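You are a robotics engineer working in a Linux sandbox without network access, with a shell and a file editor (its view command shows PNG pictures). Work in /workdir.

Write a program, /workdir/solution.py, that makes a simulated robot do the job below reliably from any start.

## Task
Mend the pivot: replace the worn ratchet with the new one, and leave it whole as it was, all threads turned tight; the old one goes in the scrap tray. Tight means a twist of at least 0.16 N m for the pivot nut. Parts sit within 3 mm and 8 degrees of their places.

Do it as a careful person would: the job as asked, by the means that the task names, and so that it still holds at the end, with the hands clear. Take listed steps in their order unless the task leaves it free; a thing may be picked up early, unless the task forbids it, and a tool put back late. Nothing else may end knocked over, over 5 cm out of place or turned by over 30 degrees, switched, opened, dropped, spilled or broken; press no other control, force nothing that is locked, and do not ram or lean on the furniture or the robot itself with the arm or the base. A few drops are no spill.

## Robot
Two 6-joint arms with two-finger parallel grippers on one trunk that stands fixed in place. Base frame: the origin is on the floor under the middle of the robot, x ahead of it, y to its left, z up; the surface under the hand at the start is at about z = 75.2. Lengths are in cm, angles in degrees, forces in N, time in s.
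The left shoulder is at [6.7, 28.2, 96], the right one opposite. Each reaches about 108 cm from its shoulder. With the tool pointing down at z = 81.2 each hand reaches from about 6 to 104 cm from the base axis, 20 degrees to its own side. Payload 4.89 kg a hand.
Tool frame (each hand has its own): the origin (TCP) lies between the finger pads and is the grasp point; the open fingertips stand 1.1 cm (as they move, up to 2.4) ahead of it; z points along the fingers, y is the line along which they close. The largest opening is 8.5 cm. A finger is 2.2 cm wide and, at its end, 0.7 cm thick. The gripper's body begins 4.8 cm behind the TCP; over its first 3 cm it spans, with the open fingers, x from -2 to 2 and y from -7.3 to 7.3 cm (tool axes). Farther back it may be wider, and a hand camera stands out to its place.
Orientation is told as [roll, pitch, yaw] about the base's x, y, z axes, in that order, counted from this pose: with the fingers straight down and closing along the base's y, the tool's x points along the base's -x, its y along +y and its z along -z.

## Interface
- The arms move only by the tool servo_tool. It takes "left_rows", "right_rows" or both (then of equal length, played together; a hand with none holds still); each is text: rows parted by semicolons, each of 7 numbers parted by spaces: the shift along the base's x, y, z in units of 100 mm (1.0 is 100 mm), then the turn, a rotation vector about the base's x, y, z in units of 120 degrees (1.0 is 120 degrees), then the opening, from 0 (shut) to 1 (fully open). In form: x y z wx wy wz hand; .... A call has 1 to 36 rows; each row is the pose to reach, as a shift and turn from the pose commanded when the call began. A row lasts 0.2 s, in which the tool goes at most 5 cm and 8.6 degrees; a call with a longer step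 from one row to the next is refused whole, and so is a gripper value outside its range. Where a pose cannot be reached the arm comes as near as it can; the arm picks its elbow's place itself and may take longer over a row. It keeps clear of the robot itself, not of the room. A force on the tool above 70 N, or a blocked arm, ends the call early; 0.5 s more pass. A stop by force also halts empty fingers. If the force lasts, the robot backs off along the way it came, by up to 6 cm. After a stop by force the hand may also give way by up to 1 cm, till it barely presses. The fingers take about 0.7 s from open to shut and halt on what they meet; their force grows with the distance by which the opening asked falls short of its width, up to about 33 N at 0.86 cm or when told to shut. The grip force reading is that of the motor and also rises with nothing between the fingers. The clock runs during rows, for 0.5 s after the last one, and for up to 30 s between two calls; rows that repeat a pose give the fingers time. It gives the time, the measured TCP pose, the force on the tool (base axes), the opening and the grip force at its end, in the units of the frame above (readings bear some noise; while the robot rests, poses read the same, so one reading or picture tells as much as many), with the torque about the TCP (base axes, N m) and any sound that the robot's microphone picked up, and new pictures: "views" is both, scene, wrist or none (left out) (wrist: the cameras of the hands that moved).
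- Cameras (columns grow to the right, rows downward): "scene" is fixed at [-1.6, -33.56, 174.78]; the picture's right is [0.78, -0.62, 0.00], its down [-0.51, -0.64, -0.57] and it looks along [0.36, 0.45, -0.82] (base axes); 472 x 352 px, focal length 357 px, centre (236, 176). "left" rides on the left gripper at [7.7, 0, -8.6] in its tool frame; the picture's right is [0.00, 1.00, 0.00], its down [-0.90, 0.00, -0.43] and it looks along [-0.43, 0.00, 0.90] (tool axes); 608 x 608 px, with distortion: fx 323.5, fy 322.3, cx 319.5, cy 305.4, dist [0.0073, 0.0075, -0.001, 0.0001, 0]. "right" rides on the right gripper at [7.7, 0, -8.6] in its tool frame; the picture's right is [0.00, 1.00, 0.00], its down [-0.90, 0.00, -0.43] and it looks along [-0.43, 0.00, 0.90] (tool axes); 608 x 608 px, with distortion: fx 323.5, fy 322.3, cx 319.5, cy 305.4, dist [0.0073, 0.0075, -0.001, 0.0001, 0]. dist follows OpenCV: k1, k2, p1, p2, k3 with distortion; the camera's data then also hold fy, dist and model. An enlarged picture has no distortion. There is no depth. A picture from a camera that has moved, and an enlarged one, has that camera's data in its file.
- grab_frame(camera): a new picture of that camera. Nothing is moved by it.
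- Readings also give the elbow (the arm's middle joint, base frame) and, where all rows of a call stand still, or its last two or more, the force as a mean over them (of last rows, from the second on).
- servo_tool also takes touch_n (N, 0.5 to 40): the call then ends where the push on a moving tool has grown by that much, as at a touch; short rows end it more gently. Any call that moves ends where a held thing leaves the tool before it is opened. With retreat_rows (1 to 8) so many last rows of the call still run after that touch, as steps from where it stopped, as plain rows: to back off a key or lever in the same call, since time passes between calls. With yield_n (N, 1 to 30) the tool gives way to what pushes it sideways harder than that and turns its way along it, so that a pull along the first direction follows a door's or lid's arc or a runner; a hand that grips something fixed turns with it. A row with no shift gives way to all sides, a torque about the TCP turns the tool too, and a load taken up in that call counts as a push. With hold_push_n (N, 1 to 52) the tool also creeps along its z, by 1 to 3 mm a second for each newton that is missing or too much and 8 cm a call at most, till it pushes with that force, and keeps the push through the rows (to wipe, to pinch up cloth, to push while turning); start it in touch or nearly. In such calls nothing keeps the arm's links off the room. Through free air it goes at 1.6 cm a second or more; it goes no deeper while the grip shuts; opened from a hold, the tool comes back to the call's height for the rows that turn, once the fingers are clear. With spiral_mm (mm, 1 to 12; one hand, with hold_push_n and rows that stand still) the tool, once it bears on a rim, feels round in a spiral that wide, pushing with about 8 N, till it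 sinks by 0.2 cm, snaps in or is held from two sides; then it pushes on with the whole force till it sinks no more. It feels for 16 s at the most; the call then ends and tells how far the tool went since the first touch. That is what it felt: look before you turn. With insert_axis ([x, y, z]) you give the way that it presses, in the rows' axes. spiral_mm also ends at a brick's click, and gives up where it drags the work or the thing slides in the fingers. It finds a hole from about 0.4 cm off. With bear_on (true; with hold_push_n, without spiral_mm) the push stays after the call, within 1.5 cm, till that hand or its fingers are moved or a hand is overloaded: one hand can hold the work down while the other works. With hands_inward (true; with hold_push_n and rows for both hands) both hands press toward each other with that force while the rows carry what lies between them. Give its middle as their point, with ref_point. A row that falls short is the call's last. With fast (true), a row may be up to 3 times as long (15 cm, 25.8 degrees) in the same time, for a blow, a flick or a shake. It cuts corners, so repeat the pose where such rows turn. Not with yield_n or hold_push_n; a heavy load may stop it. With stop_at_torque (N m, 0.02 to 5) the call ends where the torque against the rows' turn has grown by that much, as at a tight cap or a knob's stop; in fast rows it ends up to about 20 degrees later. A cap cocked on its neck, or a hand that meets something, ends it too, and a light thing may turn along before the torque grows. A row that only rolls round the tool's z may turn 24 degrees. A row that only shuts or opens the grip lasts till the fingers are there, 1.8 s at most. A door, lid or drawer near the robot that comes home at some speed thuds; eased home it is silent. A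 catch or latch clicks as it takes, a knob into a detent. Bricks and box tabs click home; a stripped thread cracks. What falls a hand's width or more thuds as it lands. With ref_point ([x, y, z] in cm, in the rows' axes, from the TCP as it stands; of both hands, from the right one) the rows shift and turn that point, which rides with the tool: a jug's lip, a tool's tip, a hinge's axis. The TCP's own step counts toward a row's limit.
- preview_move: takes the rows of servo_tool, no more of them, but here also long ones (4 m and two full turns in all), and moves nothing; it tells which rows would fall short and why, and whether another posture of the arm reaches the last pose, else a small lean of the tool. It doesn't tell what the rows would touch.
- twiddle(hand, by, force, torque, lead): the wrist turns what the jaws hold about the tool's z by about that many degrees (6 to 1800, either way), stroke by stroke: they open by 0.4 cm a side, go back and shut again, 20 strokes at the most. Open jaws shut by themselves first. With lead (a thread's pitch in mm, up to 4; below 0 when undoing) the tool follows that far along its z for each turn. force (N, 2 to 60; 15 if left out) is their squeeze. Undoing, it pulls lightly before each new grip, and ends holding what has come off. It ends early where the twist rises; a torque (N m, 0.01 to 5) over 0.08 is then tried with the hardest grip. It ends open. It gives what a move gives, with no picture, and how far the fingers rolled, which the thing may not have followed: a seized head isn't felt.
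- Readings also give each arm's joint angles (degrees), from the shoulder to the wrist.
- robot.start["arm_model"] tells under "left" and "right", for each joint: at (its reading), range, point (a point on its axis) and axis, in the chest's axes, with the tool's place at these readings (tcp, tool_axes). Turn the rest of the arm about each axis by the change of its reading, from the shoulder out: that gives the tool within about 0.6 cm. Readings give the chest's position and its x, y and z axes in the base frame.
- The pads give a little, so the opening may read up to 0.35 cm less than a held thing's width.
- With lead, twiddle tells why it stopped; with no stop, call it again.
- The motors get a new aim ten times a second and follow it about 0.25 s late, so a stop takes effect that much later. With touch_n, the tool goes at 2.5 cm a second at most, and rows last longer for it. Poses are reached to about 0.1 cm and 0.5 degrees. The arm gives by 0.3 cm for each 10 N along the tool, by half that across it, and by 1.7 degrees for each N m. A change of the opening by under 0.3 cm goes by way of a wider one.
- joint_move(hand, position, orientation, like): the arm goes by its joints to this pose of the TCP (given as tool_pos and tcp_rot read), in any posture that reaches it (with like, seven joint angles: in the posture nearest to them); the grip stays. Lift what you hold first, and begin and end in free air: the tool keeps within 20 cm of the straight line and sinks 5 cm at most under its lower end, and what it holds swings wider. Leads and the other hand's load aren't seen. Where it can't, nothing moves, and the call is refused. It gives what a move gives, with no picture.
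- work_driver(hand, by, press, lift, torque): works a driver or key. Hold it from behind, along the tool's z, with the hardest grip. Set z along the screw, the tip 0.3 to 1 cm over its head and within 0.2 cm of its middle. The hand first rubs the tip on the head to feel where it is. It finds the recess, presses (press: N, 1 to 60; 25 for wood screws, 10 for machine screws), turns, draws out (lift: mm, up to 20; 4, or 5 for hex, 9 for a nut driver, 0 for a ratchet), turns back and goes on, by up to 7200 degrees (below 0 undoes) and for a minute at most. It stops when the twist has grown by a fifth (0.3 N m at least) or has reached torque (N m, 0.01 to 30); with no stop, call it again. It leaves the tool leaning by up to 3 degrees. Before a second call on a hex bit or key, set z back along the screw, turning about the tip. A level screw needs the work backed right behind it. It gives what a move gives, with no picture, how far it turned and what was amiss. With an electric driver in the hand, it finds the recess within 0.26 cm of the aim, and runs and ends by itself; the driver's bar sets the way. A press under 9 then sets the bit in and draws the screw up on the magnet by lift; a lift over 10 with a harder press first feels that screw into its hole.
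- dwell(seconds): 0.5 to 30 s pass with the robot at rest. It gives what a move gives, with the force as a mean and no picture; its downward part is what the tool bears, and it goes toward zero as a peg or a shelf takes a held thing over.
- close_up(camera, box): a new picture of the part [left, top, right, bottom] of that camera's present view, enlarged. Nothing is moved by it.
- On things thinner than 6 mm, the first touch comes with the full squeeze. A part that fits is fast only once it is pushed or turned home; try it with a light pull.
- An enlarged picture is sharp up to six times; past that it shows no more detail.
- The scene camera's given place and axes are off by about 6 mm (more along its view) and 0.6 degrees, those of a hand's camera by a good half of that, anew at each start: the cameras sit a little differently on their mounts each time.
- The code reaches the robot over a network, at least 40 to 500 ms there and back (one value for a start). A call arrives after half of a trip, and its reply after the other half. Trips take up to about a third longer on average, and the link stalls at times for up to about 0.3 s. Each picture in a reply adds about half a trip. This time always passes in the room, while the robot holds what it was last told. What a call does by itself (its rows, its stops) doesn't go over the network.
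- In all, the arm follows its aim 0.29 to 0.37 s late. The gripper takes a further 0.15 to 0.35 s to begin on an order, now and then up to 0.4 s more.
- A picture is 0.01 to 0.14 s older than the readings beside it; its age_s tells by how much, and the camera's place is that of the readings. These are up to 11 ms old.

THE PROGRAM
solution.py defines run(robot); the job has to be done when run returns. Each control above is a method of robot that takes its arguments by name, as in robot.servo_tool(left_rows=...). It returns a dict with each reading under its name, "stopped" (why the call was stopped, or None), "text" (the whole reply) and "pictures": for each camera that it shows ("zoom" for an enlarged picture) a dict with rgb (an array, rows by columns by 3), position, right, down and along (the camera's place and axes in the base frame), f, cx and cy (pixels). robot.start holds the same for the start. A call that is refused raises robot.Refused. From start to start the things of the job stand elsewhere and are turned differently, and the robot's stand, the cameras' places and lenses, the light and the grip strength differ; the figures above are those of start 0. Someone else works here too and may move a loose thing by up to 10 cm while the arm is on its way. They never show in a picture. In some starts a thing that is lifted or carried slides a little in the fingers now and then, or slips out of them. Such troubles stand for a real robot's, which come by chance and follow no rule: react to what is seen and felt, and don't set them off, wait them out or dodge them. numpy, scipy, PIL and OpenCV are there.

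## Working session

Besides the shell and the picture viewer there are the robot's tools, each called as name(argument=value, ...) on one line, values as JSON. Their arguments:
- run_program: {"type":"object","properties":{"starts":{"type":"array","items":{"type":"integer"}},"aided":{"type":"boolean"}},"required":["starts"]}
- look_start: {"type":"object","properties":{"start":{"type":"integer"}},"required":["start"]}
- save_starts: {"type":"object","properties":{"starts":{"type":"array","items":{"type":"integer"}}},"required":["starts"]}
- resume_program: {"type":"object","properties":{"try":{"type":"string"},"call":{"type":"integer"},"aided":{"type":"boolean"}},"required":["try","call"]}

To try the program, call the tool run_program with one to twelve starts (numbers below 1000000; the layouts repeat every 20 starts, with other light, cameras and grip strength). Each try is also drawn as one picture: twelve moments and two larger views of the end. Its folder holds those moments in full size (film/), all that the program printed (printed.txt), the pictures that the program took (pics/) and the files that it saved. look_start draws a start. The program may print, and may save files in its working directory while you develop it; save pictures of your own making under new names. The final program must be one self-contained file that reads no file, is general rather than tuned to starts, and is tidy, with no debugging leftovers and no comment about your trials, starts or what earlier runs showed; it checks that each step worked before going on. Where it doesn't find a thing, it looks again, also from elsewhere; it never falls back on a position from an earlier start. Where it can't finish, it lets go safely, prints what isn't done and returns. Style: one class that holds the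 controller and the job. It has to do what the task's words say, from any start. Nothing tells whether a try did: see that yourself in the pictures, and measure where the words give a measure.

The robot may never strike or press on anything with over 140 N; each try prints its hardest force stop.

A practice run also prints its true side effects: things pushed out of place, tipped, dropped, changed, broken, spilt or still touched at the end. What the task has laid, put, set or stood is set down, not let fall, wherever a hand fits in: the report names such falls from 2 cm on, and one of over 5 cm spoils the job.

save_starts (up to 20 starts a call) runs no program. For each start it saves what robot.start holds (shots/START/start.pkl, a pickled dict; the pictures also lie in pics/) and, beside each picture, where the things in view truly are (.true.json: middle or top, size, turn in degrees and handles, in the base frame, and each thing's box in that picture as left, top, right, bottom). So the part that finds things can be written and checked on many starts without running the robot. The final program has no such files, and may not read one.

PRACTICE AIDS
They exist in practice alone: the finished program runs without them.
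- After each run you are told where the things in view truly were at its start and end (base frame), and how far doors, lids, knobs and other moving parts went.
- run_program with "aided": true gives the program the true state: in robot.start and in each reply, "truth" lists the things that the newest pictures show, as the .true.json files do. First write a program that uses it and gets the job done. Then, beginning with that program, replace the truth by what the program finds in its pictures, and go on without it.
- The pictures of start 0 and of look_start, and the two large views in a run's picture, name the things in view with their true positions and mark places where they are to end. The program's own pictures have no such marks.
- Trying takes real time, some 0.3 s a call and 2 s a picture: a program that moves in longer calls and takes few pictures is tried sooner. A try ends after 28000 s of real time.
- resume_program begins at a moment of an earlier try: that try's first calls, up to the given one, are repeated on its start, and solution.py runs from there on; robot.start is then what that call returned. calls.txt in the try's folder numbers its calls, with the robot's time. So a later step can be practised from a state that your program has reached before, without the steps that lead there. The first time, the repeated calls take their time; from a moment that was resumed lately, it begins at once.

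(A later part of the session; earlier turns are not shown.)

```bash
cd /workdir; cat dev/p3_vision.py
```

```text
    # ------------------------------------------------------------------ pictures

    @staticmethod
    def white_of(rgb):
        """The colour that bright grey things have in this camera."""
        pixels = rgb.reshape(-1, 3).astype(float)
        most, least = pixels.max(axis=1), pixels.min(axis=1)
        grey = (most - least < 0.3 * most) & (most > np.median(most)) & (most < 250)
        return np.median(pixels[grey], axis=0) if grey.sum() > 100 else np.full(3, 170.0)

    def view_of(self, hand, picture):
        """A picture with the pose of the tool and of the calibrated camera."""
        turn = np.column_stack([picture[key] for key in ("right", "down", "along")]) @ CAMERA_AXES.T
        tool = self.frame(np.asarray(picture["position"]) - turn @ CAMERA_PLACE, turn)
        return SimpleNamespace(
            hand=hand, tool=tool, camera=tool @ self.mount[hand],
            image=(picture["rgb"] * (170.0 / self.white[hand])).astype(np.float32),
            focal=np.array([picture["f"], picture.get("fy", picture["f"])]),
            centre=np.array([picture["cx"], picture["cy"]]) - 0.5,
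            dist=np.asarray(picture.get("dist", np.zeros(5)), float))

    def look(self, hand, point=None, span=None):
        """A new picture; with a point, enlarged to show about span cm around it."""
        if point is None:
            picture = self.robot.grab_frame(camera=hand)["pictures"][hand]
        else:
            lens = self.lens[hand]
            seen = self.apply(np.linalg.inv(self.tool(hand) @ self.mount[hand]), point)
            middle = lens["f"] * seen[:2] / seen[2] + [lens["cx"], lens["cy"]]
            size = np.array(lens["rgb"].shape[1::-1])
            width = int(np.clip(lens["f"] * span / seen[2], 100, size.min()))
            left, top = (int(v) for v in np.clip(middle - width / 2, 0, size - width))
            picture = self.robot.close_up(
                camera=hand, box=[left, top, left + width, top + width])["pictures"]["zoom"]
        view = self.view_of(hand, picture)
        self.offset[hand] += 0.3 * (view.tool[:3, 3] - self.tool(hand)[:3, 3])
        return view

    @staticmethod
    def project(view, points):
        seen = (np.asarray(points) - view.camera[:3, 3]) @ view.camera[:3, :3]
        depth = np.maximum(seen[..., 2], 0.1)
        x, y = np.clip(seen[..., 0] / depth, -3, 3), np.clip(seen[..., 1] / depth, -3, 3)
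        k1, k2, p1, p2, k3 = view.dist
        r2 = x * x + y * y
        gain = 1 + r2 * (k1 + r2 * (k2 + r2 * k3))
        bent = np.stack([x * gain + 2 * p1 * x * y + p2 * (r2 + 2 * x * x),
                         y * gain + 2 * p2 * x * y + p1 * (r2 + 2 * y * y)], axis=-1)
        return bent * view.focal + view.centre

    @staticmethod
    def on_level(view, pixel, z):
        """Where the ray through a pixel meets the level z."""
        flat = cv2.undistortPoints(
            ((np.reshape(pixel, (-1, 1, 2)) - view.centre) / view.focal), np.eye(3), view.dist)[:, 0]
        rays = np.column_stack([flat, np.ones(len(flat))]) @ view.camera[:3, :3].T
        points = view.camera[:3, 3] + rays * (z - view.camera[2, 3]) / np.minimum(rays[:, 2:], -0.05)
        return points.reshape(np.shape(pixel)[:-1] + (3,))

    def grain(self, view, point):
        """The size of a pixel at the point."""
        return float(max(1.0, (point - view.camera[:3, 3]) @ view.camera[:3, 2]) / view.focal[0])

    def flatten(self, view, plane, half, cell):
        """The picture as it lies on the plane's x (columns) and y (rows); black where unseen."""
        ticks = np.arange(-round(half / cell), round(half / cell) + 1) * cell
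        x, y = np.meshgrid(ticks, ticks)
        pixels = self.project(view, self.apply(plane, np.stack([x, y, 0 * x], axis=-1)))
        blur = 0.4 * cell / self.grain(view, plane[:3, 3])
        image = cv2.GaussianBlur(view.image, (0, 0), min(blur, 6.0)) if blur > 0.5 else view.image
        return cv2.remap(image, pixels.astype(np.float32), None, cv2.INTER_LINEAR)

    @staticmethod
    def coloured(image, colour):
        """Mask of the pixels of a named colour."""
        r, g, b = (image[..., i] + 4.0 for i in range(3))
        if colour == "red":
            return (r > 2.0 * g) & (r > 1.9 * b) & (g < 1.35 * b) & (r > 45)
        if colour == "green":
            return (g > 1.35 * r) & (g > 1.25 * b) & (g > 28)
        if colour == "yellow":
            return (r > 2.2 * b) & (g > 1.9 * b) & (g > 0.7 * r)
        if colour == "brown":
            return (r > 1.2 * g) & (r < 1.9 * g) & (g > 1.15 * b)
        return np.maximum(np.maximum(r, g), b) < 1.25 * np.minimum(np.minimum(r, g), b)

    @staticmethod
    def blobs(mask, least):
        """The connected patches of a mask as arrays of pixels, largest first."""
        count, labels, stats, _ = cv2.connectedComponentsWithStats(mask.astype(np.uint8))
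        order = sorted(range(1, count), key=lambda i: -stats[i, cv2.CC_STAT_AREA])
        return [np.argwhere(labels == i)[:, ::-1].astype(float)
                for i in order[:30] if stats[i, cv2.CC_STAT_AREA] >= least]

    # ------------------------------------------------------------------ outlines

    @staticmethod
    def arc(radius, height, count, x=0.0):
        turn = np.linspace(0, 2 * np.pi, count + 1)
        return np.column_stack([x + radius * np.cos(turn), radius * np.sin(turn), 0 * turn + height])

    def rim(self, name):
        """The top outline of a part, counter-clockwise."""
        radius, top = WIDTH[name] / 2, THICK[name]
        if name == NUT:
            return self.arc(radius - 0.025, top, 72)
        if name == WORN:
            return self.arc(radius - 0.1, top, 72)
        if name == NEW:
            depth = TOOTH_DEPTH * np.resize([0, 0, 0.45, 0.97, 1, 0.97, 0.45, 0], 8 * TEETH + 1)
            return self.arc(radius - depth, top, 8 * TEETH)
        rim = self.arc(radius, top, 72)
        if name == CARRIER:
            half = TAB_WIDTH / 2
            root = np.sqrt(radius ** 2 - half ** 2)
            corners = [(root, -half, top), (TAB_LENGTH, -half, top), (TAB_LENGTH, half, top), (root, half, top)]
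            tab = [np.linspace(a, b, 12, endpoint=False) for a, b in zip(corners, corners[1:])]
            rim = np.vstack([corners[3:], rim[rim[:, 0] < root - 0.03], *tab, corners[3:]])
        return rim

    def edges(self, name, eye):
        """Points, tangents and weights of the edges that show from the eye (part frame)."""
        if name != POSTS and eye[2] < THICK[name] / 2:
            mirror, lift = np.array([1, 1, -1]), np.array([0, 0, THICK[name]])
            points, tangents, weights = self.edges(name, eye * mirror + lift)
            return points * mirror + lift, tangents * mirror, weights
        groups = []

        def add(line, share, facing=0):
            points, tangents = (line[1:] + line[:-1]) / 2, line[1:] - line[:-1]
            tangents = tangents / np.linalg.norm(tangents, axis=1, keepdims=True)
            sight = (eye - points) / np.linalg.norm(eye - points, axis=1, keepdims=True)
            keep = facing * (np.cross(tangents, [0, 0, 1]) * sight).sum(axis=1) >= 0.1 * facing
            groups.append((points[keep], tangents[keep], np.full(keep.sum(), share / len(points))))

        if name == POSTS:
            posts = [(0.0, STUD_RADIUS, self.stack_top() + 0.1, STUD_SHOULDER)]
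            add(self.arc(STUD_TIP_RADIUS, STUD_TOP, 32), 0.4)
            add(self.arc(STUD_TIP_RADIUS, STUD_TOP, 32), 0.8, facing=-1)
            if CARRIER not in self.stack:
                posts.append((PIN_OFFSET, PIN_RADIUS, 0.1, PIN_TOP))
                add(self.arc(PIN_RADIUS, PIN_TOP, 32, PIN_OFFSET), 0.7)
            for x, radius, foot, top in posts:
                across = np.cross([0, 0, 1], eye - [x, 0, 0])
                for side in (-radius, radius):
                    edge = [x, 0, 0] + side * across / np.linalg.norm(across)
                    add(np.linspace(edge + [0, 0, max(foot, top - 1.5)], edge + [0, 0, top], 13), 0.4)
        else:
            rim, down = self.rim(name), np.array([0, 0, -THICK[name]])
            frontal = np.clip(1.6 * (eye + down)[2] / np.linalg.norm(eye + down), 0.05, 1.0)
            add(rim, 1.0)
            add(rim + down, 0.6 + 1.2 * (1 - frontal), facing=1)
            for x in (0.0, PIN_OFFSET) if name == CARRIER else (0.0,):
                add(self.arc(BORE[name], THICK[name], 28, x), frontal ** 2 * (0.5 if name == COVER or x else 0.8))
            across = rim @ np.cross([0, 0, 1], eye)
            for corner in rim[[across.argmin(), across.argmax()]] if frontal < 1.0 else ():
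                add(np.linspace(corner, corner + down, 6), 0.25 * (1 - frontal))
        points, tangents, weights = (np.concatenate(column) for column in zip(*groups))
        return points, tangents, weights / weights.sum()

    def matches(self, view, name, poses, reach, cell):
        """Slide each pose level within reach to where it is most like the view.
        Returns the likenesses with the slid poses, best first."""
        origin = self.apply(poses[0], (0, 0, STUD_TOP if name == POSTS else THICK[name]))
        eye = view.camera[:3, 3] - origin

        def shadow(points):
            points = points - origin
            return (eye + (points - eye) * eye[2] / (eye[2] - points[:, 2:]))[:, :2]

        templates = []
        for pose in poses:
            points, tangents, weights = self.edges(name, self.apply(np.linalg.inv(pose), view.camera[:3, 3]))
            places = shadow(self.apply(pose, points))
            run = (shadow(self.apply(pose, points + 0.01 * tangents)) - places) @ [1, 1j]
            templates.append((places, -np.exp(2j * np.angle(run)) * weights))
        extent = min(max(np.abs(places).max() for places, _ in templates), 12.0) + 1.0
        flat = cv2.GaussianBlur(self.flatten(view, self.frame(origin), reach + extent, cell), (0, 0), 0.7)
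        slope = cv2.Sobel(flat, cv2.CV_32F, 1, 0) + 1j * cv2.Sobel(flat, cv2.CV_32F, 0, 1)
        energy = (np.abs(slope) ** 2).sum(axis=2).astype(np.float32)
        field = (slope ** 2).sum(axis=2) / (0.5 * energy + 0.7 * cv2.GaussianBlur(energy, (0, 0), 3.0) + 250.0)
        field = cv2.GaussianBlur(np.dstack([field.real, field.imag]).astype(np.float32), (0, 0), 0.7)
        steps = int(reach / cell)
        window, found = 2 * steps + 1, []
        for pose, (places, wanted) in zip(poses, templates):
            corners = np.clip(np.round(places / cell).astype(int) + len(field) // 2 - steps, 0, len(field) - window)
            score = np.zeros((window, window), np.float32)
            for (x, y), w in zip(corners, wanted):
                patch = field[y:y + window, x:x + window]
                score += np.float32(w.real) * patch[..., 0] + np.float32(w.imag) * patch[..., 1]
            row, column = np.unravel_index(score.argmax(), score.shape)
            shift = np.array([column - steps, row - steps, 0]) * cell
            found.append((float(score[row, column]), self.frame(shift) @ pose))
        return sorted(found, key=lambda entry: -entry[0])

    def match(self, view, name, pose, reach, spins=(0.0,), cell=0.04):
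        """Best likeness and pose of a part slid within reach and spun about its axis."""
        return self.matches(view, name, [pose @ self.frame(yaw=spin) for spin in spins], reach, cell)[0]

    def snap(self, view, name, pose, reach):
        """For each edge point of the part, the picture's edge within reach of it."""
        points, tangents, weights = self.edges(name, self.apply(np.linalg.inv(pose), view.camera[:3, 3]))
        grain = self.grain(view, pose[:3, 3])
        pixels = self.project(view, self.apply(pose, points))
        along = self.project(view, self.apply(pose, points + 0.01 * tangents)) - pixels
        along /= np.linalg.norm(along, axis=1, keepdims=True)
        across = along[:, ::-1] * [1, -1]
        width = max(reach / grain, 2.0)
        offsets = np.arange(-np.ceil(2 * width) - 2, np.ceil(2 * width) + 3) / 2
        line = pixels[:, None] + offsets[:, None] * across[:, None]
        image = cv2.GaussianBlur(view.image, (0, 0), 1.0)
        profile = sum(cv2.remap(image, (line + k * along[:, None]).astype(np.float32), None,
                                cv2.INTER_LINEAR, borderMode=cv2.BORDER_REPLICATE) for k in (-2, 0, 2)) / 3
        strength = np.linalg.norm(profile[:, 2:] - profile[:, :-2], axis=2)
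        before, peak, after = strength[:, :-2], strength[:, 1:-1], strength[:, 2:]
        offsets = offsets[2:-2]
        merit = peak * (peak >= before) * (peak > after) * np.exp(-(offsets / width) ** 2)
        pick = np.arange(len(points)), merit.argmax(axis=1)
        fine = (after - before)[pick] / (4 * (2 * peak - before - after)[pick].clip(1e-3))
        found = pixels + (offsets[pick[1]] + fine.clip(-0.25, 0.25))[:, None] * across
        clear = (merit[pick] > 0) * peak[pick] ** 2 / (peak[pick] ** 2 + 4.0)
        return SimpleNamespace(view=view, points=points, found=found, across=across * grain,
                               weights=weights * clear, tolerance=max(0.025, 0.8 * grain))

    def refine(self, views, name, pose, spread, reach=0.12):
        """Fit the pose to the edges in the views; spread is how far each of its six
        numbers may stray. Returns the share of the edges that were found, and the pose."""
        spread, step = np.asarray(spread, float), np.zeros(6)

        def misses(sight, step):
            pixels = self.project(sight.view, self.apply(self.nudged(pose, step), sight.points))
            return ((pixels - sight.found) * sight.across).sum(axis=1) / sight.tolerance

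        for band in np.geomspace(reach, 0.05, 4):
            sights = [self.snap(view, name, self.nudged(pose, step), band) for view in views]
            weights = np.concatenate([sight.weights for sight in sights])
            for _ in range(3):
                errors = np.array([np.concatenate([misses(sight, step + probe) for sight in sights])
                                   for probe in np.vstack([np.zeros(6), 1e-3 * np.eye(6)])])
                slopes = (errors[1:] - errors[0]) / 1e-3
                trust = 100 * weights / (1 + (errors[0] * 0.04 / band) ** 2) ** 2
                step = step - np.linalg.solve((slopes * trust) @ slopes.T + np.diag(spread ** -2),
                                              (slopes * trust) @ errors[0] + step / spread ** 2)
        support = np.mean([sight.weights @ np.exp(-0.5 * misses(sight, step) ** 2) for sight in sights])
        return float(support), self.nudged(pose, step)

    def has_colour(self, view, name, pose):
        """Whether the top face has the part's colour; bare metal and gloss take on any."""
        ring = np.vstack([self.arc(share * WIDTH[name] / 2, THICK[name], 24) for share in (0.5, 0.75)])
        pixels = self.project(view, self.apply(pose, ring)).astype(np.float32)
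        face = cv2.remap(view.image, pixels[None], None, cv2.INTER_LINEAR)
        share = {colour: self.coloured(face, colour).mean() for colour in ("yellow", "brown", "grey")}
        if name in (NUT, COVER):
            return share["yellow"] < 0.5
        return share[{RING: "yellow", WORN: "brown"}.get(name, "grey")] > 0.5

    @staticmethod
    def spins(name, known):
        """The turns about its axis that a part has to be tried at."""
        if name == NEW:
            return np.linspace(-180 / TEETH, 180 / TEETH, 8, endpoint=False)
        if name == CARRIER:
            return np.arange(-20.0, 20.1, 2.0) if known else np.arange(0.0, 360.0, 4.0)
        return (0.0,)

    def attitudes(self, name, point):
        """Poses round a point that cover every way in which a part can lie, lean or stand."""
        spins = np.arange(0.0, 360.0, 20.0) if name == CARRIER else self.spins(name, False)[::4]
        turns = [(azimuth, tilt, spin) for tilt in np.arange(0.0, 91.0, 15.0) for spin in spins
                 for azimuth in np.linspace(0, 360, 1 + int(24 * np.sin(np.radians(tilt))), endpoint=False)]
        lower = self.frame((0, 0, -THICK[name] / 2))
        return [self.frame(point, axes) @ lower for axes in Rotation.from_euler("ZYZ", turns, degrees=True).as_matrix()]

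    def neighbours(self, name, pose):
        """Poses that are tipped and spun a little from this one."""
        spins = np.arange(-12.0, 13.0, 4.0) if name == CARRIER else self.spins(name, False)[::2]
        return [self.nudged(pose, np.array([0, 0, 0, x, y, spin]))
                for x, y, spin in product((0, -6, 6), (0, -6, 6), spins)]

    def crossing(self, views, points):
        """Where the rays from each view's camera through its point meet."""
        eyes = np.array([view.camera[:3, 3] for view in views])
        rays = (points - eyes) / np.linalg.norm(points - eyes, axis=1, keepdims=True)
        across = np.eye(3) - rays[:, :, None] * rays[:, None, :]
        return np.linalg.solve(across.sum(axis=0), np.einsum("nij,nj->i", across, eyes))

    def changes(self, before, now):
        """Points on the bench at which two views from one place differ, the clearest first."""
        def shade(image):
            return np.log(cv2.GaussianBlur(image, (0, 0), 0.8) + 15.0)

        def excess(old):
            near = np.ones((5, 5), np.uint8)
            return np.maximum(new - cv2.dilate(old, near), cv2.erode(old, near) - new).max(axis=2)

        pixels = np.moveaxis(np.indices(now.image.shape[1::-1], float), 0, -1).swapaxes(0, 1)
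        origins = self.project(before, self.on_level(now, pixels, self.board_z)).astype(np.float32)
        old, new = shade(before.image), shade(now.image)
        new -= np.median(new - old, axis=(0, 1))
        aligned = cv2.remap(old, origins, None, cv2.INTER_LINEAR, borderMode=cv2.BORDER_REPLICATE)
        change = np.clip(np.minimum(excess(old), excess(aligned)) - 0.05, 0.0, 0.2)
        change[self.coloured(now.image, "green") & self.coloured(before.image, "green")] = 0.0

        half, cell, origin = 32.0, 0.2, np.append(now.tool[:2, 3], self.board_z)
        flat = self.flatten(SimpleNamespace(**{**vars(now), "image": change}), self.frame(origin), half, cell)
        flat = cv2.GaussianBlur(flat, (0, 0), 1.1 / cell)
        peaks = np.argwhere((flat == maximum_filter(flat, int(6.0 / cell))) & (flat > 0.003))
        peaks = peaks[np.argsort(-flat[tuple(peaks.T)])]
        return [origin + (column * cell - half, row * cell - half, 0) for row, column in peaks]
```

```bash
cd /workdir; cat dev/p4_find.py
```

```text
    # ------------------------------------------------------------------ the pivot

    def helmet_in(self, view):
        """Area and middle of the largest green thing in a view."""
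        level = self.board_z + 0.6 * PLATE_ABOVE_BOARD
        for patch in self.blobs(self.coloured(view.image, "green"), 400)[:1]:
            middle = self.on_level(view, patch.mean(axis=0), level)
            return len(patch) * self.grain(view, middle) ** 2, middle
        return 0.0, None

    def pivot_in(self, view):
        """The pivot as seen from above: the nut on its cover, beside the red pawl."""
        plate_z = self.board_z + PLATE_ABOVE_BOARD
        green = cv2.dilate(self.coloured(view.image, "green").astype(np.uint8), np.ones((25, 25)))
        for patch in self.blobs(self.coloured(view.image, "red"), 30)[:8]:
            pawl = self.on_level(view, patch.mean(axis=0), plate_z + PAWL_TOP)
            area = len(patch) * self.grain(view, pawl) ** 2
            if not 0.6 < area < 9.0 or not green[patch[:, 1].astype(int), patch[:, 0].astype(int)].any():
                continue
            close = self.look(view.hand, pawl, 16.0)
            guess = self.frame((*pawl[:2], plate_z + SEAT[NUT]))
            likeness, nut = self.match(close, NUT, guess, PAWL_OFFSET + 1.5, cell=0.07)
            away = nut[:2, 3] - pawl[:2]
            if likeness > 0.2 and abs(np.linalg.norm(away) - PAWL_OFFSET) < 1.2:
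                return self.frame((*nut[:2, 3], plate_z), yaw=np.degrees(np.arctan2(away[1], away[0])))
        return None

    def find_pivot(self, hand):
        """Look for the pivot from over the helmet, then from all along the bench."""
        views = [self.view_of(side, self.lens[side]) for side in SIDE]
        middle = max((self.helmet_in(view) for view in views), key=lambda seen: seen[0])[1]
        stations = [(45.0, y) for y in (0.0, -20.0, 20.0)] + [(60.0, 0.0)]
        for attempt in range(2 * len(stations) + 2):
            if attempt >= 2 and attempt % 2 == 0 or middle is None:
                middle = stations[(attempt // 2 - 1) % len(stations)]
            place = (np.clip(middle[0], 30.0, 65.0), np.clip(middle[1], -30.0, 30.0), self.travel_z())
            self.travel(hand, self.tool_frame(place, 0.0))
            view = self.look(hand)
            self.pivot = self.pivot_in(view)
            if self.pivot is not None:
                return
            middle = self.helmet_in(view)[1]
        raise RuntimeError("the pivot is nowhere to be seen")

    def feel(self, hand, point, yaw, doubt):
        """The height at which the shut fingertips touch, within doubt of a point's."""
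        self.opening[hand] = 0.0
        self.move(hand, self.aimed(point, (0, 0, self.tip(0) + doubt), yaw), pace=0.8)
        if not self.rise(hand, -1.8 * doubt, pace=0.12, touch_n=2.0):
            raise RuntimeError("the fingers feel nothing")
        height = self.tool(hand)[2, 3] - self.tip(0)
        self.rise(hand, 3.0)
        self.opening[hand] = FULL_OPENING
        return height

    def calibrate(self, hand):
        """Find how the camera sits on the hand, and the exact place of the pivot, by
        feeling the top of the nut and looking at it from several sides."""
        top = self.apply(self.on_stud(SEAT[NUT]), (0, 0, THICK[NUT]))
        nominal, views, marks, felt = self.mount[hand], [], [], None

        def mark(view, reach, depth):
            guess = self.frame(top - [0, 0, THICK[NUT]])
            likeness, pose = self.match(view, NUT, guess, reach)
            support, pose = self.refine([view], NUT, pose, (1, 1, depth, 1.5, 1.5, 0.01))
            if likeness < 0.2 or support < 0.3:
                return None
            return self.project(view, self.apply(pose, (0, 0, THICK[NUT])))

        def misses(numbers):
            errors = [numbers[3:] / (0.4, 0.4, 0.8, 0.5, 0.5, 0.5)]
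            errors.append([(numbers[2] - top[2]) / 2.0 if felt is None else (numbers[2] - felt) / 0.01])
            self.mount[hand] = self.nudged(nominal, numbers[3:])
            for view, pixel in zip(views, marks):
                view.camera = view.tool @ self.mount[hand]
                if pixel is not None:
                    errors.append((self.project(view, numbers[:3]) - pixel) * self.grain(view, top) / 0.015)
            return np.concatenate(errors)

        def solve():
            fit = least_squares(misses, np.append(top, np.zeros(6)), loss="soft_l1", f_scale=3.0)
            misses(fit.x)
            return fit.x[:3]

        self.opening[hand] = FULL_OPENING
        for yaw, spot in CALIBRATION_VIEWS:
            self.travel(hand, self.aimed(top, spot, yaw))
            views.append(self.look(hand, top, 9.0))
            marks.append(mark(views[-1], 1.5, 0.5))
            top = solve()
        if sum(pixel is not None for pixel in marks) < len(marks) - 2:
            raise RuntimeError("the nut does not show clearly")

        felt = self.feel(hand, top, CALIBRATION_VIEWS[-1][0], 2.5)
        top = solve()
        marks[:] = [mark(view, 0.3, 0.05) for view in views]
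        top = solve()

        cover = self.frame(top - [0, 0, THICK[NUT] + THICK[COVER]], yaw=self.heading(self.pivot))
        cover = self.refine(views, COVER, cover, (0.1, 0.1, 0.1, 2, 2, 0.01), reach=0.2)[1]
        self.pivot = self.frame(top, cover[:3, :3]) @ self.frame((0, 0, -SEAT[NUT] - THICK[NUT]))
        tabs = [self.match(view, CARRIER, self.on_stud(SEAT[CARRIER]), 0.05, np.arange(-24, 25, 2.0))
                for view in views]
        tab = max(tabs, key=lambda found: found[0])[1]
        self.pivot = tab @ self.frame((0, 0, -SEAT[CARRIER]))
        self.pivot[:3, 3] += top - self.apply(self.pivot, (0, 0, SEAT[NUT] + THICK[NUT]))
        self.board_z = self.pivot[2, 3] - PLATE_ABOVE_BOARD

    def facing(self, heading):
        """The tool's yaw along a heading, or against it where the wrist needs that."""
        return heading if abs(heading) < YAW_LIMIT else self.wrap(heading, 180.0)

    def stud_yaw(self):
        """The yaw at which the fingers close across the line from the pawl to the guide pin."""
        return self.facing(self.heading(self.pivot))

    def sight_posts(self, hand):
        """Bring the pivot's place up to date from a look at the stud and the guide pin."""
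        for spot in ((4.5, 0, 5.5), (5.5, 2.5, 7.0), (5.5, -2.5, 7.0)):
            tip = self.apply(self.pivot, (0, 0, STUD_TOP))
            self.travel(hand, self.aimed(tip, spot, self.stud_yaw()))
            view = self.look(hand, self.apply(self.pivot, (1.0, 0, 2.0)), 9.0)
            pin_shows = CARRIER not in self.stack
            spins = np.arange(-16, 17, 2.0) if pin_shows else (0.0,)
            likeness, pose = self.match(view, POSTS, self.pivot, 1.5, spins, 0.03)
            support, pose = self.refine([view], POSTS, pose, (1, 1, 0.001, 0.01, 0.01, 3 if pin_shows else 0.01))
            if likeness > 0.3 and support > 0.4:
                self.pivot, self.sighted_by = pose, hand
                return
        raise RuntimeError("the stud does not show")

    # ------------------------------------------------------------------ the parts

    def sight(self, hand, name, guess, reach, depth, tilt, known=True, earlier=(), least=0.3):
        """Look for a part within reach of the guess; its height and tilt may be off by about
        depth and tilt. Returns its pose, or None, and the view."""
        view = self.look(hand, self.apply(guess, (0, 0, THICK[name])), 2 * (EXTENT[name] + reach + 1.0))
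        likeness, pose = self.match(view, name, guess, reach, self.spins(name, known), 0.04 + 0.01 * reach)
        spread = (1, 1, depth, tilt, tilt, 5 if name in (CARRIER, NEW) else 0.01)
        support, pose = self.refine([*earlier, view], name, pose, spread, 0.12 + 0.1 * depth)
        found = likeness > least and support > 0.42 and self.has_colour(view, name, pose)
        return pose if found else None, view

    def on_top(self, hand, name, height, reach=1.2):
        """The pose of a part that sits on the stud at about that height, or None."""
        self.opening[hand] = min(FULL_OPENING, WIDTH[name] + 3.0)
        guess = self.on_stud(height)
        top = self.apply(guess, (0, 0, THICK[name]))
        self.travel(hand, self.aimed(top, (1.5, 0, 5.0 + STUD_TOP - SEAT[name] - THICK[name]), self.stud_yaw()))
        return self.sight(hand, name, guess, reach, 0.25, 0.5 if name == NUT else 2.0,
                          least=0.52 if name in (NUT, COVER) else 0.3)[0]

    def find_on_stud(self, hand, name, height):
        """The pose of the top part of the stack. If it is missing, its place counts as unknown."""
        pose = self.on_top(hand, name, height)
        if pose is None:
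            self.stack.remove(name)
            self.last_seen[name] = self.pivot[:3, 3]
            raise RuntimeError(f"the {name} does not show on the stud")
        self.centre_pivot(pose)
        return pose

    def centre_pivot(self, pose):
        """Bring the pivot's place up to date from a part that sits on the stud."""
        aside = self.apply(np.linalg.inv(self.pivot), pose[:3, 3]) * [1, 1, 0]
        self.pivot = self.pivot @ self.frame(aside)

    def height_of(self, pose):
        return float(self.apply(np.linalg.inv(self.pivot), pose[:3, 3])[2])

    def on_helmet(self, pose):
        return pose[2, 3] > self.pivot[2, 3] - 3.0

    def in_hand(self, hand, name):
        """The pose of the held part in the tool frame. One that does not show level between
        the fingers is taken to hang as low as it can."""
        for reach in (0.8, 2.0):
            guess = self.tool(hand) @ self.hold[hand]
            pose, view = self.sight(hand, name, guess, reach, 0.5, 1.5 if name == NUT else 4.0,
                                    least=0.52 if name == CARRIER else 0.38)
            if pose is not None:
                self.hold[hand] = np.linalg.inv(view.tool) @ pose
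                return self.hold[hand]
        self.hold[hand][2, 3] = self.tip(WIDTH[name]) + EXTENT[name]
        raise RuntimeError(f"the {name} does not show level between the fingers")

    def survey(self, hand, ahead, aside, yaw, lift=0.0):
        """A picture of the bench from high up on the hand's own side of the helmet."""
        place = (self.pivot[0, 3] + ahead, self.pivot[1, 3] + SIDE[hand] * aside, self.travel_z() + lift)
        self.travel(hand, self.tool_frame(place, yaw))
        return self.look(hand)

    def overview(self, station):
        hand, ahead, aside = station
        self.opening[hand] = FULL_OPENING
        return self.survey(hand, ahead, aside, -SIDE[hand] * 90.0, 12.0 * (station == PIVOT_VIEW))

    def note_bench(self):
        """Keep pictures of the whole bench, against which a part that has gone astray will show."""
        self.overviews = {station: self.overview(station) for station in SEARCH_VIEWS}

    def candidates(self, view, name):
        """Points on the bench at which the view looks most like the part lying flat, best first."""
        spins = np.arange(0.0, 360.0, 15.0) if name == CARRIER else self.spins(name, False)[::2]
        found = []
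        for shift in np.mgrid[-24:25:8, -24:25:8, 0:1].reshape(3, -1).T:
            guess = self.frame(np.append(view.tool[:2, 3], self.board_z) + shift)
            pixel = self.project(view, guess[:3, 3])
            if (pixel > 0).all() and (pixel < view.image.shape[1::-1]).all():
                found.append(self.match(view, name, guess, 4.2, spins, 0.12))
        found = [entry for entry in found if entry[0] > 0.15 and self.has_colour(view, name, entry[1])]
        return [pose[:3, 3] for likeness, pose in sorted(found, key=lambda entry: -entry[0])]

    def guesses(self, view, name, point, reach):
        """The few poses within reach of a point, in any attitude, that are most like the view."""
        rough = self.matches(view, name, self.attitudes(name, point), reach, 0.16)
        distinct = []
        for _, pose in rough[:200]:
            steps = [self.apply(pose, (1, 0, 0)) - self.apply(other, (1, 0, 0)) for other in distinct]
            if len(distinct) < 8 and self.has_colour(view, name, pose) and all(
                    np.linalg.norm(step) > 0.9 or abs(pose[:3, 2] @ other[:3, 2]) < 0.93
                    for step, other in zip(steps, distinct)):
                distinct.append(pose)
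        closer = [self.matches(view, name, self.neighbours(name, pose), 0.5, 0.07)[0] for pose in distinct]
        return [pose for likeness, pose in sorted(closer, key=lambda entry: -entry[0])[:5] if likeness > 0.4]

    def recognise(self, hand, name, point, reach):
        """The pose of a part that lies, leans or stands within reach of a point, from two views; or None."""
        span, home = 2 * (EXTENT[name] + reach + 1.0), self.aim[hand]
        views = [self.look(hand, point, span)]
        guesses = self.guesses(views[0], name, point, reach)
        if not guesses:
            return None
        x, y = home[:2, 3] - self.pivot[:2, 3]
        aside = np.array([0, SIDE[hand], 0] if abs(x) > abs(y) else [np.copysign(1, -x), 0, 0])
        self.travel(hand, self.frame(0.25 * (views[0].camera[2, 3] - point[2]) * aside) @ home)
        views.append(self.look(hand, point, span))
        self.travel(hand, home)
        found = []
        for pose in guesses:
            middles = np.array([self.middle(name, seen)
                                for seen in (pose, self.match(views[1], name, pose, 1.8, cell=0.07)[1])])
            middle = self.crossing(views, middles)
            if abs(middle[2] - point[2]) < 3.5:
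                pose = self.frame(middle - middles[0]) @ pose
                spread = (1, 1, 1, 8, 8, 8 if name in (CARRIER, NEW) else 0.01)
                found.append(self.refine(views, name, pose, spread, 0.25))
        support, pose = max(found, key=lambda entry: entry[0], default=(0.0, None))
        if support < 0.55 or not all(self.has_colour(view, name, pose) for view in views):
            return None
        return pose if pose[2, 2] > 0 else self.nudged(pose, np.array([0, 0, THICK[name], 180, 0, 0]))

    def is_stray(self, point):
        """Whether a point is on the bench, and apart from the parts whose places are known."""
        return abs(point[0] - self.pivot[0, 3]) < 30.0 and all(
            np.linalg.norm(point[:2] - plan.pose[:2, 3]) > WIDTH[name] / 2 for name, plan in self.lying.items())

    def search(self, name):
        """Look all over the bench and round the pivot for a part, first where it was last."""
        last = self.last_seen.get(name, self.pivot[:3, 3] + (-15, -19, 0))[:2] - self.pivot[:2, 3]
        stations = sorted(SEARCH_VIEWS + [PIVOT_VIEW],
                          key=lambda at: np.linalg.norm(last - (at[1], SIDE[at[0]] * at[2])))
        for by_change, station in product((True, False) if name in self.last_seen else (False,), stations):
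            hand, view = station[0], self.overview(station)
            if station == PIVOT_VIEW:
                spots, reach = [self.on_stud(self.stack_top() + 0.5)[:3, 3]], 5.0
            else:
                spots = self.changes(self.overviews[station], view) if by_change else self.candidates(view, name)
                spots, reach = [spot + (0, 0, 0.5) for spot in spots if self.is_stray(spot)][:4], WIDTH[name] / 2 + 2.0
            for spot in spots:
                pose = self.recognise(hand, name, spot, reach)
                if pose is not None and self.is_stray(pose[:3, 3]):
                    self.last_seen[name] = pose[:3, 3]
                    self.lying[name] = self.plan_grip(view, name, pose)
                    return
        raise RuntimeError(f"the {name} is nowhere to be seen")

    def find_tray(self, hand):
        """The frame of the scrap tray's floor, x along its longer side."""
        rim_z = self.board_z + TRAY_RIM
        for ahead, aside in ((-14, 17), (0, 22), (-18, 0), (-14, 28)):
            view = self.survey(hand, ahead, aside, 0.0)
            for patch in self.blobs(self.coloured(view.image, "red"), 800):
                flat = self.on_level(view, patch, rim_z)[:, :2].astype(np.float32)
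                middle, sides, turn = cv2.minAreaRect(flat)
                if np.abs(np.sort(sides)[::-1] - TRAY_SIZE).max() < 1.5:
                    yaw = self.wrap(turn + (0.0 if sides[0] > sides[1] else 90.0), 180.0)
                    return self.frame((*middle, self.board_z + TRAY_FLOOR), yaw=yaw)
        raise RuntimeError("the scrap tray is nowhere to be seen")

    # ------------------------------------------------------------------ room on the bench

    def free_space(self, view, level, bare=False):
        """A function that tells how far points on a level are from anything that shows there.
        With bare, only the light grey of the bench counts as free."""
        half, cell = 40.0, 0.2
        middle = np.append(view.tool[:2, 3], level)
        flat = self.flatten(view, self.frame(middle), half, cell)
        shade = np.log(flat.mean(axis=2) + 10.0)
        slope = np.hypot(cv2.Sobel(shade, cv2.CV_32F, 1, 0), cv2.Sobel(shade, cv2.CV_32F, 0, 1)) / 8
        free = (slope < 0.1) & (flat.max(axis=2) > 20)
        if bare:
            free &= self.coloured(flat, "grey") & (shade > np.log(75))
        gaps = cv2.distanceTransform(free.astype(np.uint8), cv2.DIST_L2, 5) * cell

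        def gap(points):
            index = np.clip(np.round((points[..., :2] - middle[:2] + half) / cell).astype(int), 0, len(gaps) - 1)
            return gaps[index[..., 1], index[..., 0]]
        return gap

    def finger_marks(self, breadth, yaw):
        """Where the open fingers come down beside a part of that breadth, from its middle."""
        marks = [(x, side * (breadth / 2 + y), 0) for x in (-1, 0, 1) for y in (0.6, 1.1, 1.6) for side in (-1, 1)]
        return self.apply(self.frame(yaw=yaw), marks)

    def between_fingers(self, name, pose, yaw):
        """The middle, at the level of their tips, and the breadth of what fingers at that yaw close on.
        They keep to the low side of a part that leans on something."""
        body, middle = self.body(name, pose), self.middle(name, pose)
        level = pose[2, 3] if self.lean(pose) < ASKEW else max(body[:, 2].min(), middle[2] - 1.0)
        fingers = self.frame((*middle[:2], level), yaw=yaw)
        downhill = np.clip(2.0 * pose[:2, 2] @ fingers[:2, 0], -0.6, 0.6) * (ASKEW < self.lean(pose) < 80.0)
        along, across, up = self.apply(np.linalg.inv(fingers), body).T
        across = across[(np.abs(along - downhill) < FINGER_WIDTH / 2 + 0.15) & (up > -0.1)]
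        return self.apply(fingers, (downhill, (across.max() + across.min()) / 2, 0)), np.ptp(across) + 0.05

    def grip_pose(self, middle, breadth, yaw, slant):
        """The tool pose that takes a part from the bench, leaning by slant toward its camera."""
        inward = FINGER_WIDTH / 2 - slant / SLANTS[-1]
        corner = self.apply(self.frame(middle, yaw=yaw), (-inward, 0, TIP_CLEARANCE))
        return self.aimed(corner, (FINGER_WIDTH / 2, 0, self.tip(breadth)), yaw, -slant)

    def awkwardness(self, name, pose, yaw):
        """How ill fingers at that yaw suit a part. They should close along the level diameter of one
        that leans, or on the faces of one that stands, and take a flat one as it will go on the stud."""
        if self.lean(pose) > ASKEW:
            skew = np.radians(yaw) - np.arctan2(pose[1, 2], pose[0, 2])
            steepness = np.sin(np.radians(self.lean(pose)))
            return 2.5 * steepness * (abs(np.sin(2 * skew)) + np.sin(skew) ** 2 * (0.1 + 2 * pose[2, 2]))
        crosswise = abs(self.wrap(yaw - self.heading(pose if name == CARRIER else self.pivot), 180))
        if name == CARRIER:
            return 0.002 * crosswise + 0.6 * (crosswise > 25)
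        return 0.002 * crosswise + 0.4 * (abs(self.wrap(crosswise, 90)) > 1)

    def plan_grip(self, view, name, pose):
        """Choose the hand, yaw and slant with most room to take a part where it lies,
        unlike the grips that have failed there."""
        place, options = pose[:3, 3], []
        gap = self.free_space(view, place[2] + THICK[name])
        on_helmet = self.on_helmet(pose)
        own = np.degrees(np.arctan2(pose[1, 2], pose[0, 2])) if self.lean(pose) > ASKEW else self.heading(pose)
        yaws = np.append(self.heading(self.pivot) + np.arange(0, 360, 15), own + np.arange(0, 360, 90))
        failed = [grip for grip in self.failed_grips if np.linalg.norm(grip.pose[:2, 3] - place[:2]) < 1.5]
        for hand, yaw, slant in product(SIDE, self.wrap(yaws), SLANTS[:1] if on_helmet else SLANTS):
            if abs(yaw) > YAW_LIMIT or SIDE[hand] * (place[1] - self.pivot[1, 3]) < -22.0:
                continue
            middle, breadth = self.between_fingers(name, pose, yaw)
            room = 0.0 if on_helmet else self.room(hand, self.grip_pose(middle, breadth, yaw, slant), breadth + 1.2)
            crowded = (gap(middle + self.finger_marks(breadth, yaw)) < 0.15).mean()
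            again = sum(np.exp(-(self.wrap(grip.yaw - yaw, 180) / 20) ** 2 - ((grip.slant - slant) / 30) ** 2)
                        for grip in failed)
            merit = (min(room, 1.5) - 4 * crowded - 0.03 * slant - 2.5 * again - self.awkwardness(name, pose, yaw)
                     - 0.001 * abs(yaw - self.stud_yaw()) - 0.1 * (hand != self.worker))
            if room > -0.3:
                options.append((merit, SimpleNamespace(pose=pose, hand=hand, yaw=yaw, slant=slant)))
        if not options:
            raise RuntimeError(f"no hand has room to take the {name}")
        return max(options, key=lambda option: option[0])[1]

    def survey_bench(self, hand):
        """Note where the bench is free on the hand's side."""
        if not self.held[hand]:
            self.opening[hand] = FULL_OPENING
        ahead, aside = PARKING_VIEW[hand]
        view = self.survey(hand, ahead, aside, 0.0)
        places = np.mgrid[-20:9:0.5, -8:8.1:0.5, 0:1].reshape(3, -1).T + np.append(view.tool[:2, 3], self.board_z)
        self.bench[hand] = places, self.free_space(view, self.board_z, bare=True)

    def plan_parking(self, hand, name):
        """The roomiest free place on the bench for the held part, and the yaw to lay it at."""
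        if hand not in self.bench:
            self.survey_bench(hand)
        places, gap = self.bench[hand]
        for yaw in (-SIDE[hand] * 90.0, 0.0, SIDE[hand] * 90.0):
            tool = self.laying(hand, name, np.zeros(3), yaw)
            marks = places[:, None] + self.footprint(hand, name, tool)
            margins = gap(marks).min(axis=1)
            for other, plan in self.lying.items():
                distances = np.linalg.norm(marks - plan.pose[:3, 3], axis=2).min(axis=1)
                margins = np.minimum(margins, distances - EXTENT[other])
            merits = np.minimum(margins, 3.5) - 0.02 * np.linalg.norm(places - self.pivot[:3, 3], axis=1)
            for index in np.argsort(-merits):
                tools = self.frame(places[index]) @ tool, self.grip_pose(places[index], WIDTH[name], yaw, 0.0)
                if margins[index] > 0.5 and all(self.room(hand, pose, WIDTH[name] + 1.2) > 0.7 for pose in tools):
                    return places[index], yaw
        raise RuntimeError(f"there is no free place for the {name}")

    def laying(self, hand, name, place, yaw):
        """The tool pose that sets the held part down at a place, as level as the tool can lean for."""
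        hold = self.hold[hand]
        hinge = np.cross(POINTING_DOWN @ hold[:3, 2], (0, 0, -np.sign(hold[2, 2])))
        angle = min(self.lean(hold), SLANTS[-1]) if self.lean(hold) > ASKEW else 0.0
        turn = Rotation.from_rotvec(angle * hinge / max(np.linalg.norm(hinge), 1e-6), degrees=True)
        tool = self.frame(axes=turn.as_matrix() @ POINTING_DOWN, yaw=yaw)
        tool[:3, 3] = place - np.append((tool @ hold)[:2, 3], self.body(name, tool @ hold)[:, 2].min())
        return tool

    def footprint(self, hand, name, tool):
        """Points on the bench under the held part, the fingers and whatever of the hand is low."""
        marks = [self.finger_marks(WIDTH[name], self.angles(tool)[2]), self.arc(WIDTH[name] / 2 - 0.4, 0, 12)]
        hull = self.apply(tool, [(0, 0, 2), (0, 0, -2), (0, 0, -6), (0, 0, -10), CAMERA_PLACE])
        marks.append(hull[hull[:, 2] < 10.0])
        if name == CARRIER:
            marks.append(self.apply(tool @ self.hold[hand], [(x, y, 0) for x in (2.5, 3.7) for y in (-0.4, 0.4)]))
        return np.vstack(marks) * [1, 1, 0]
```

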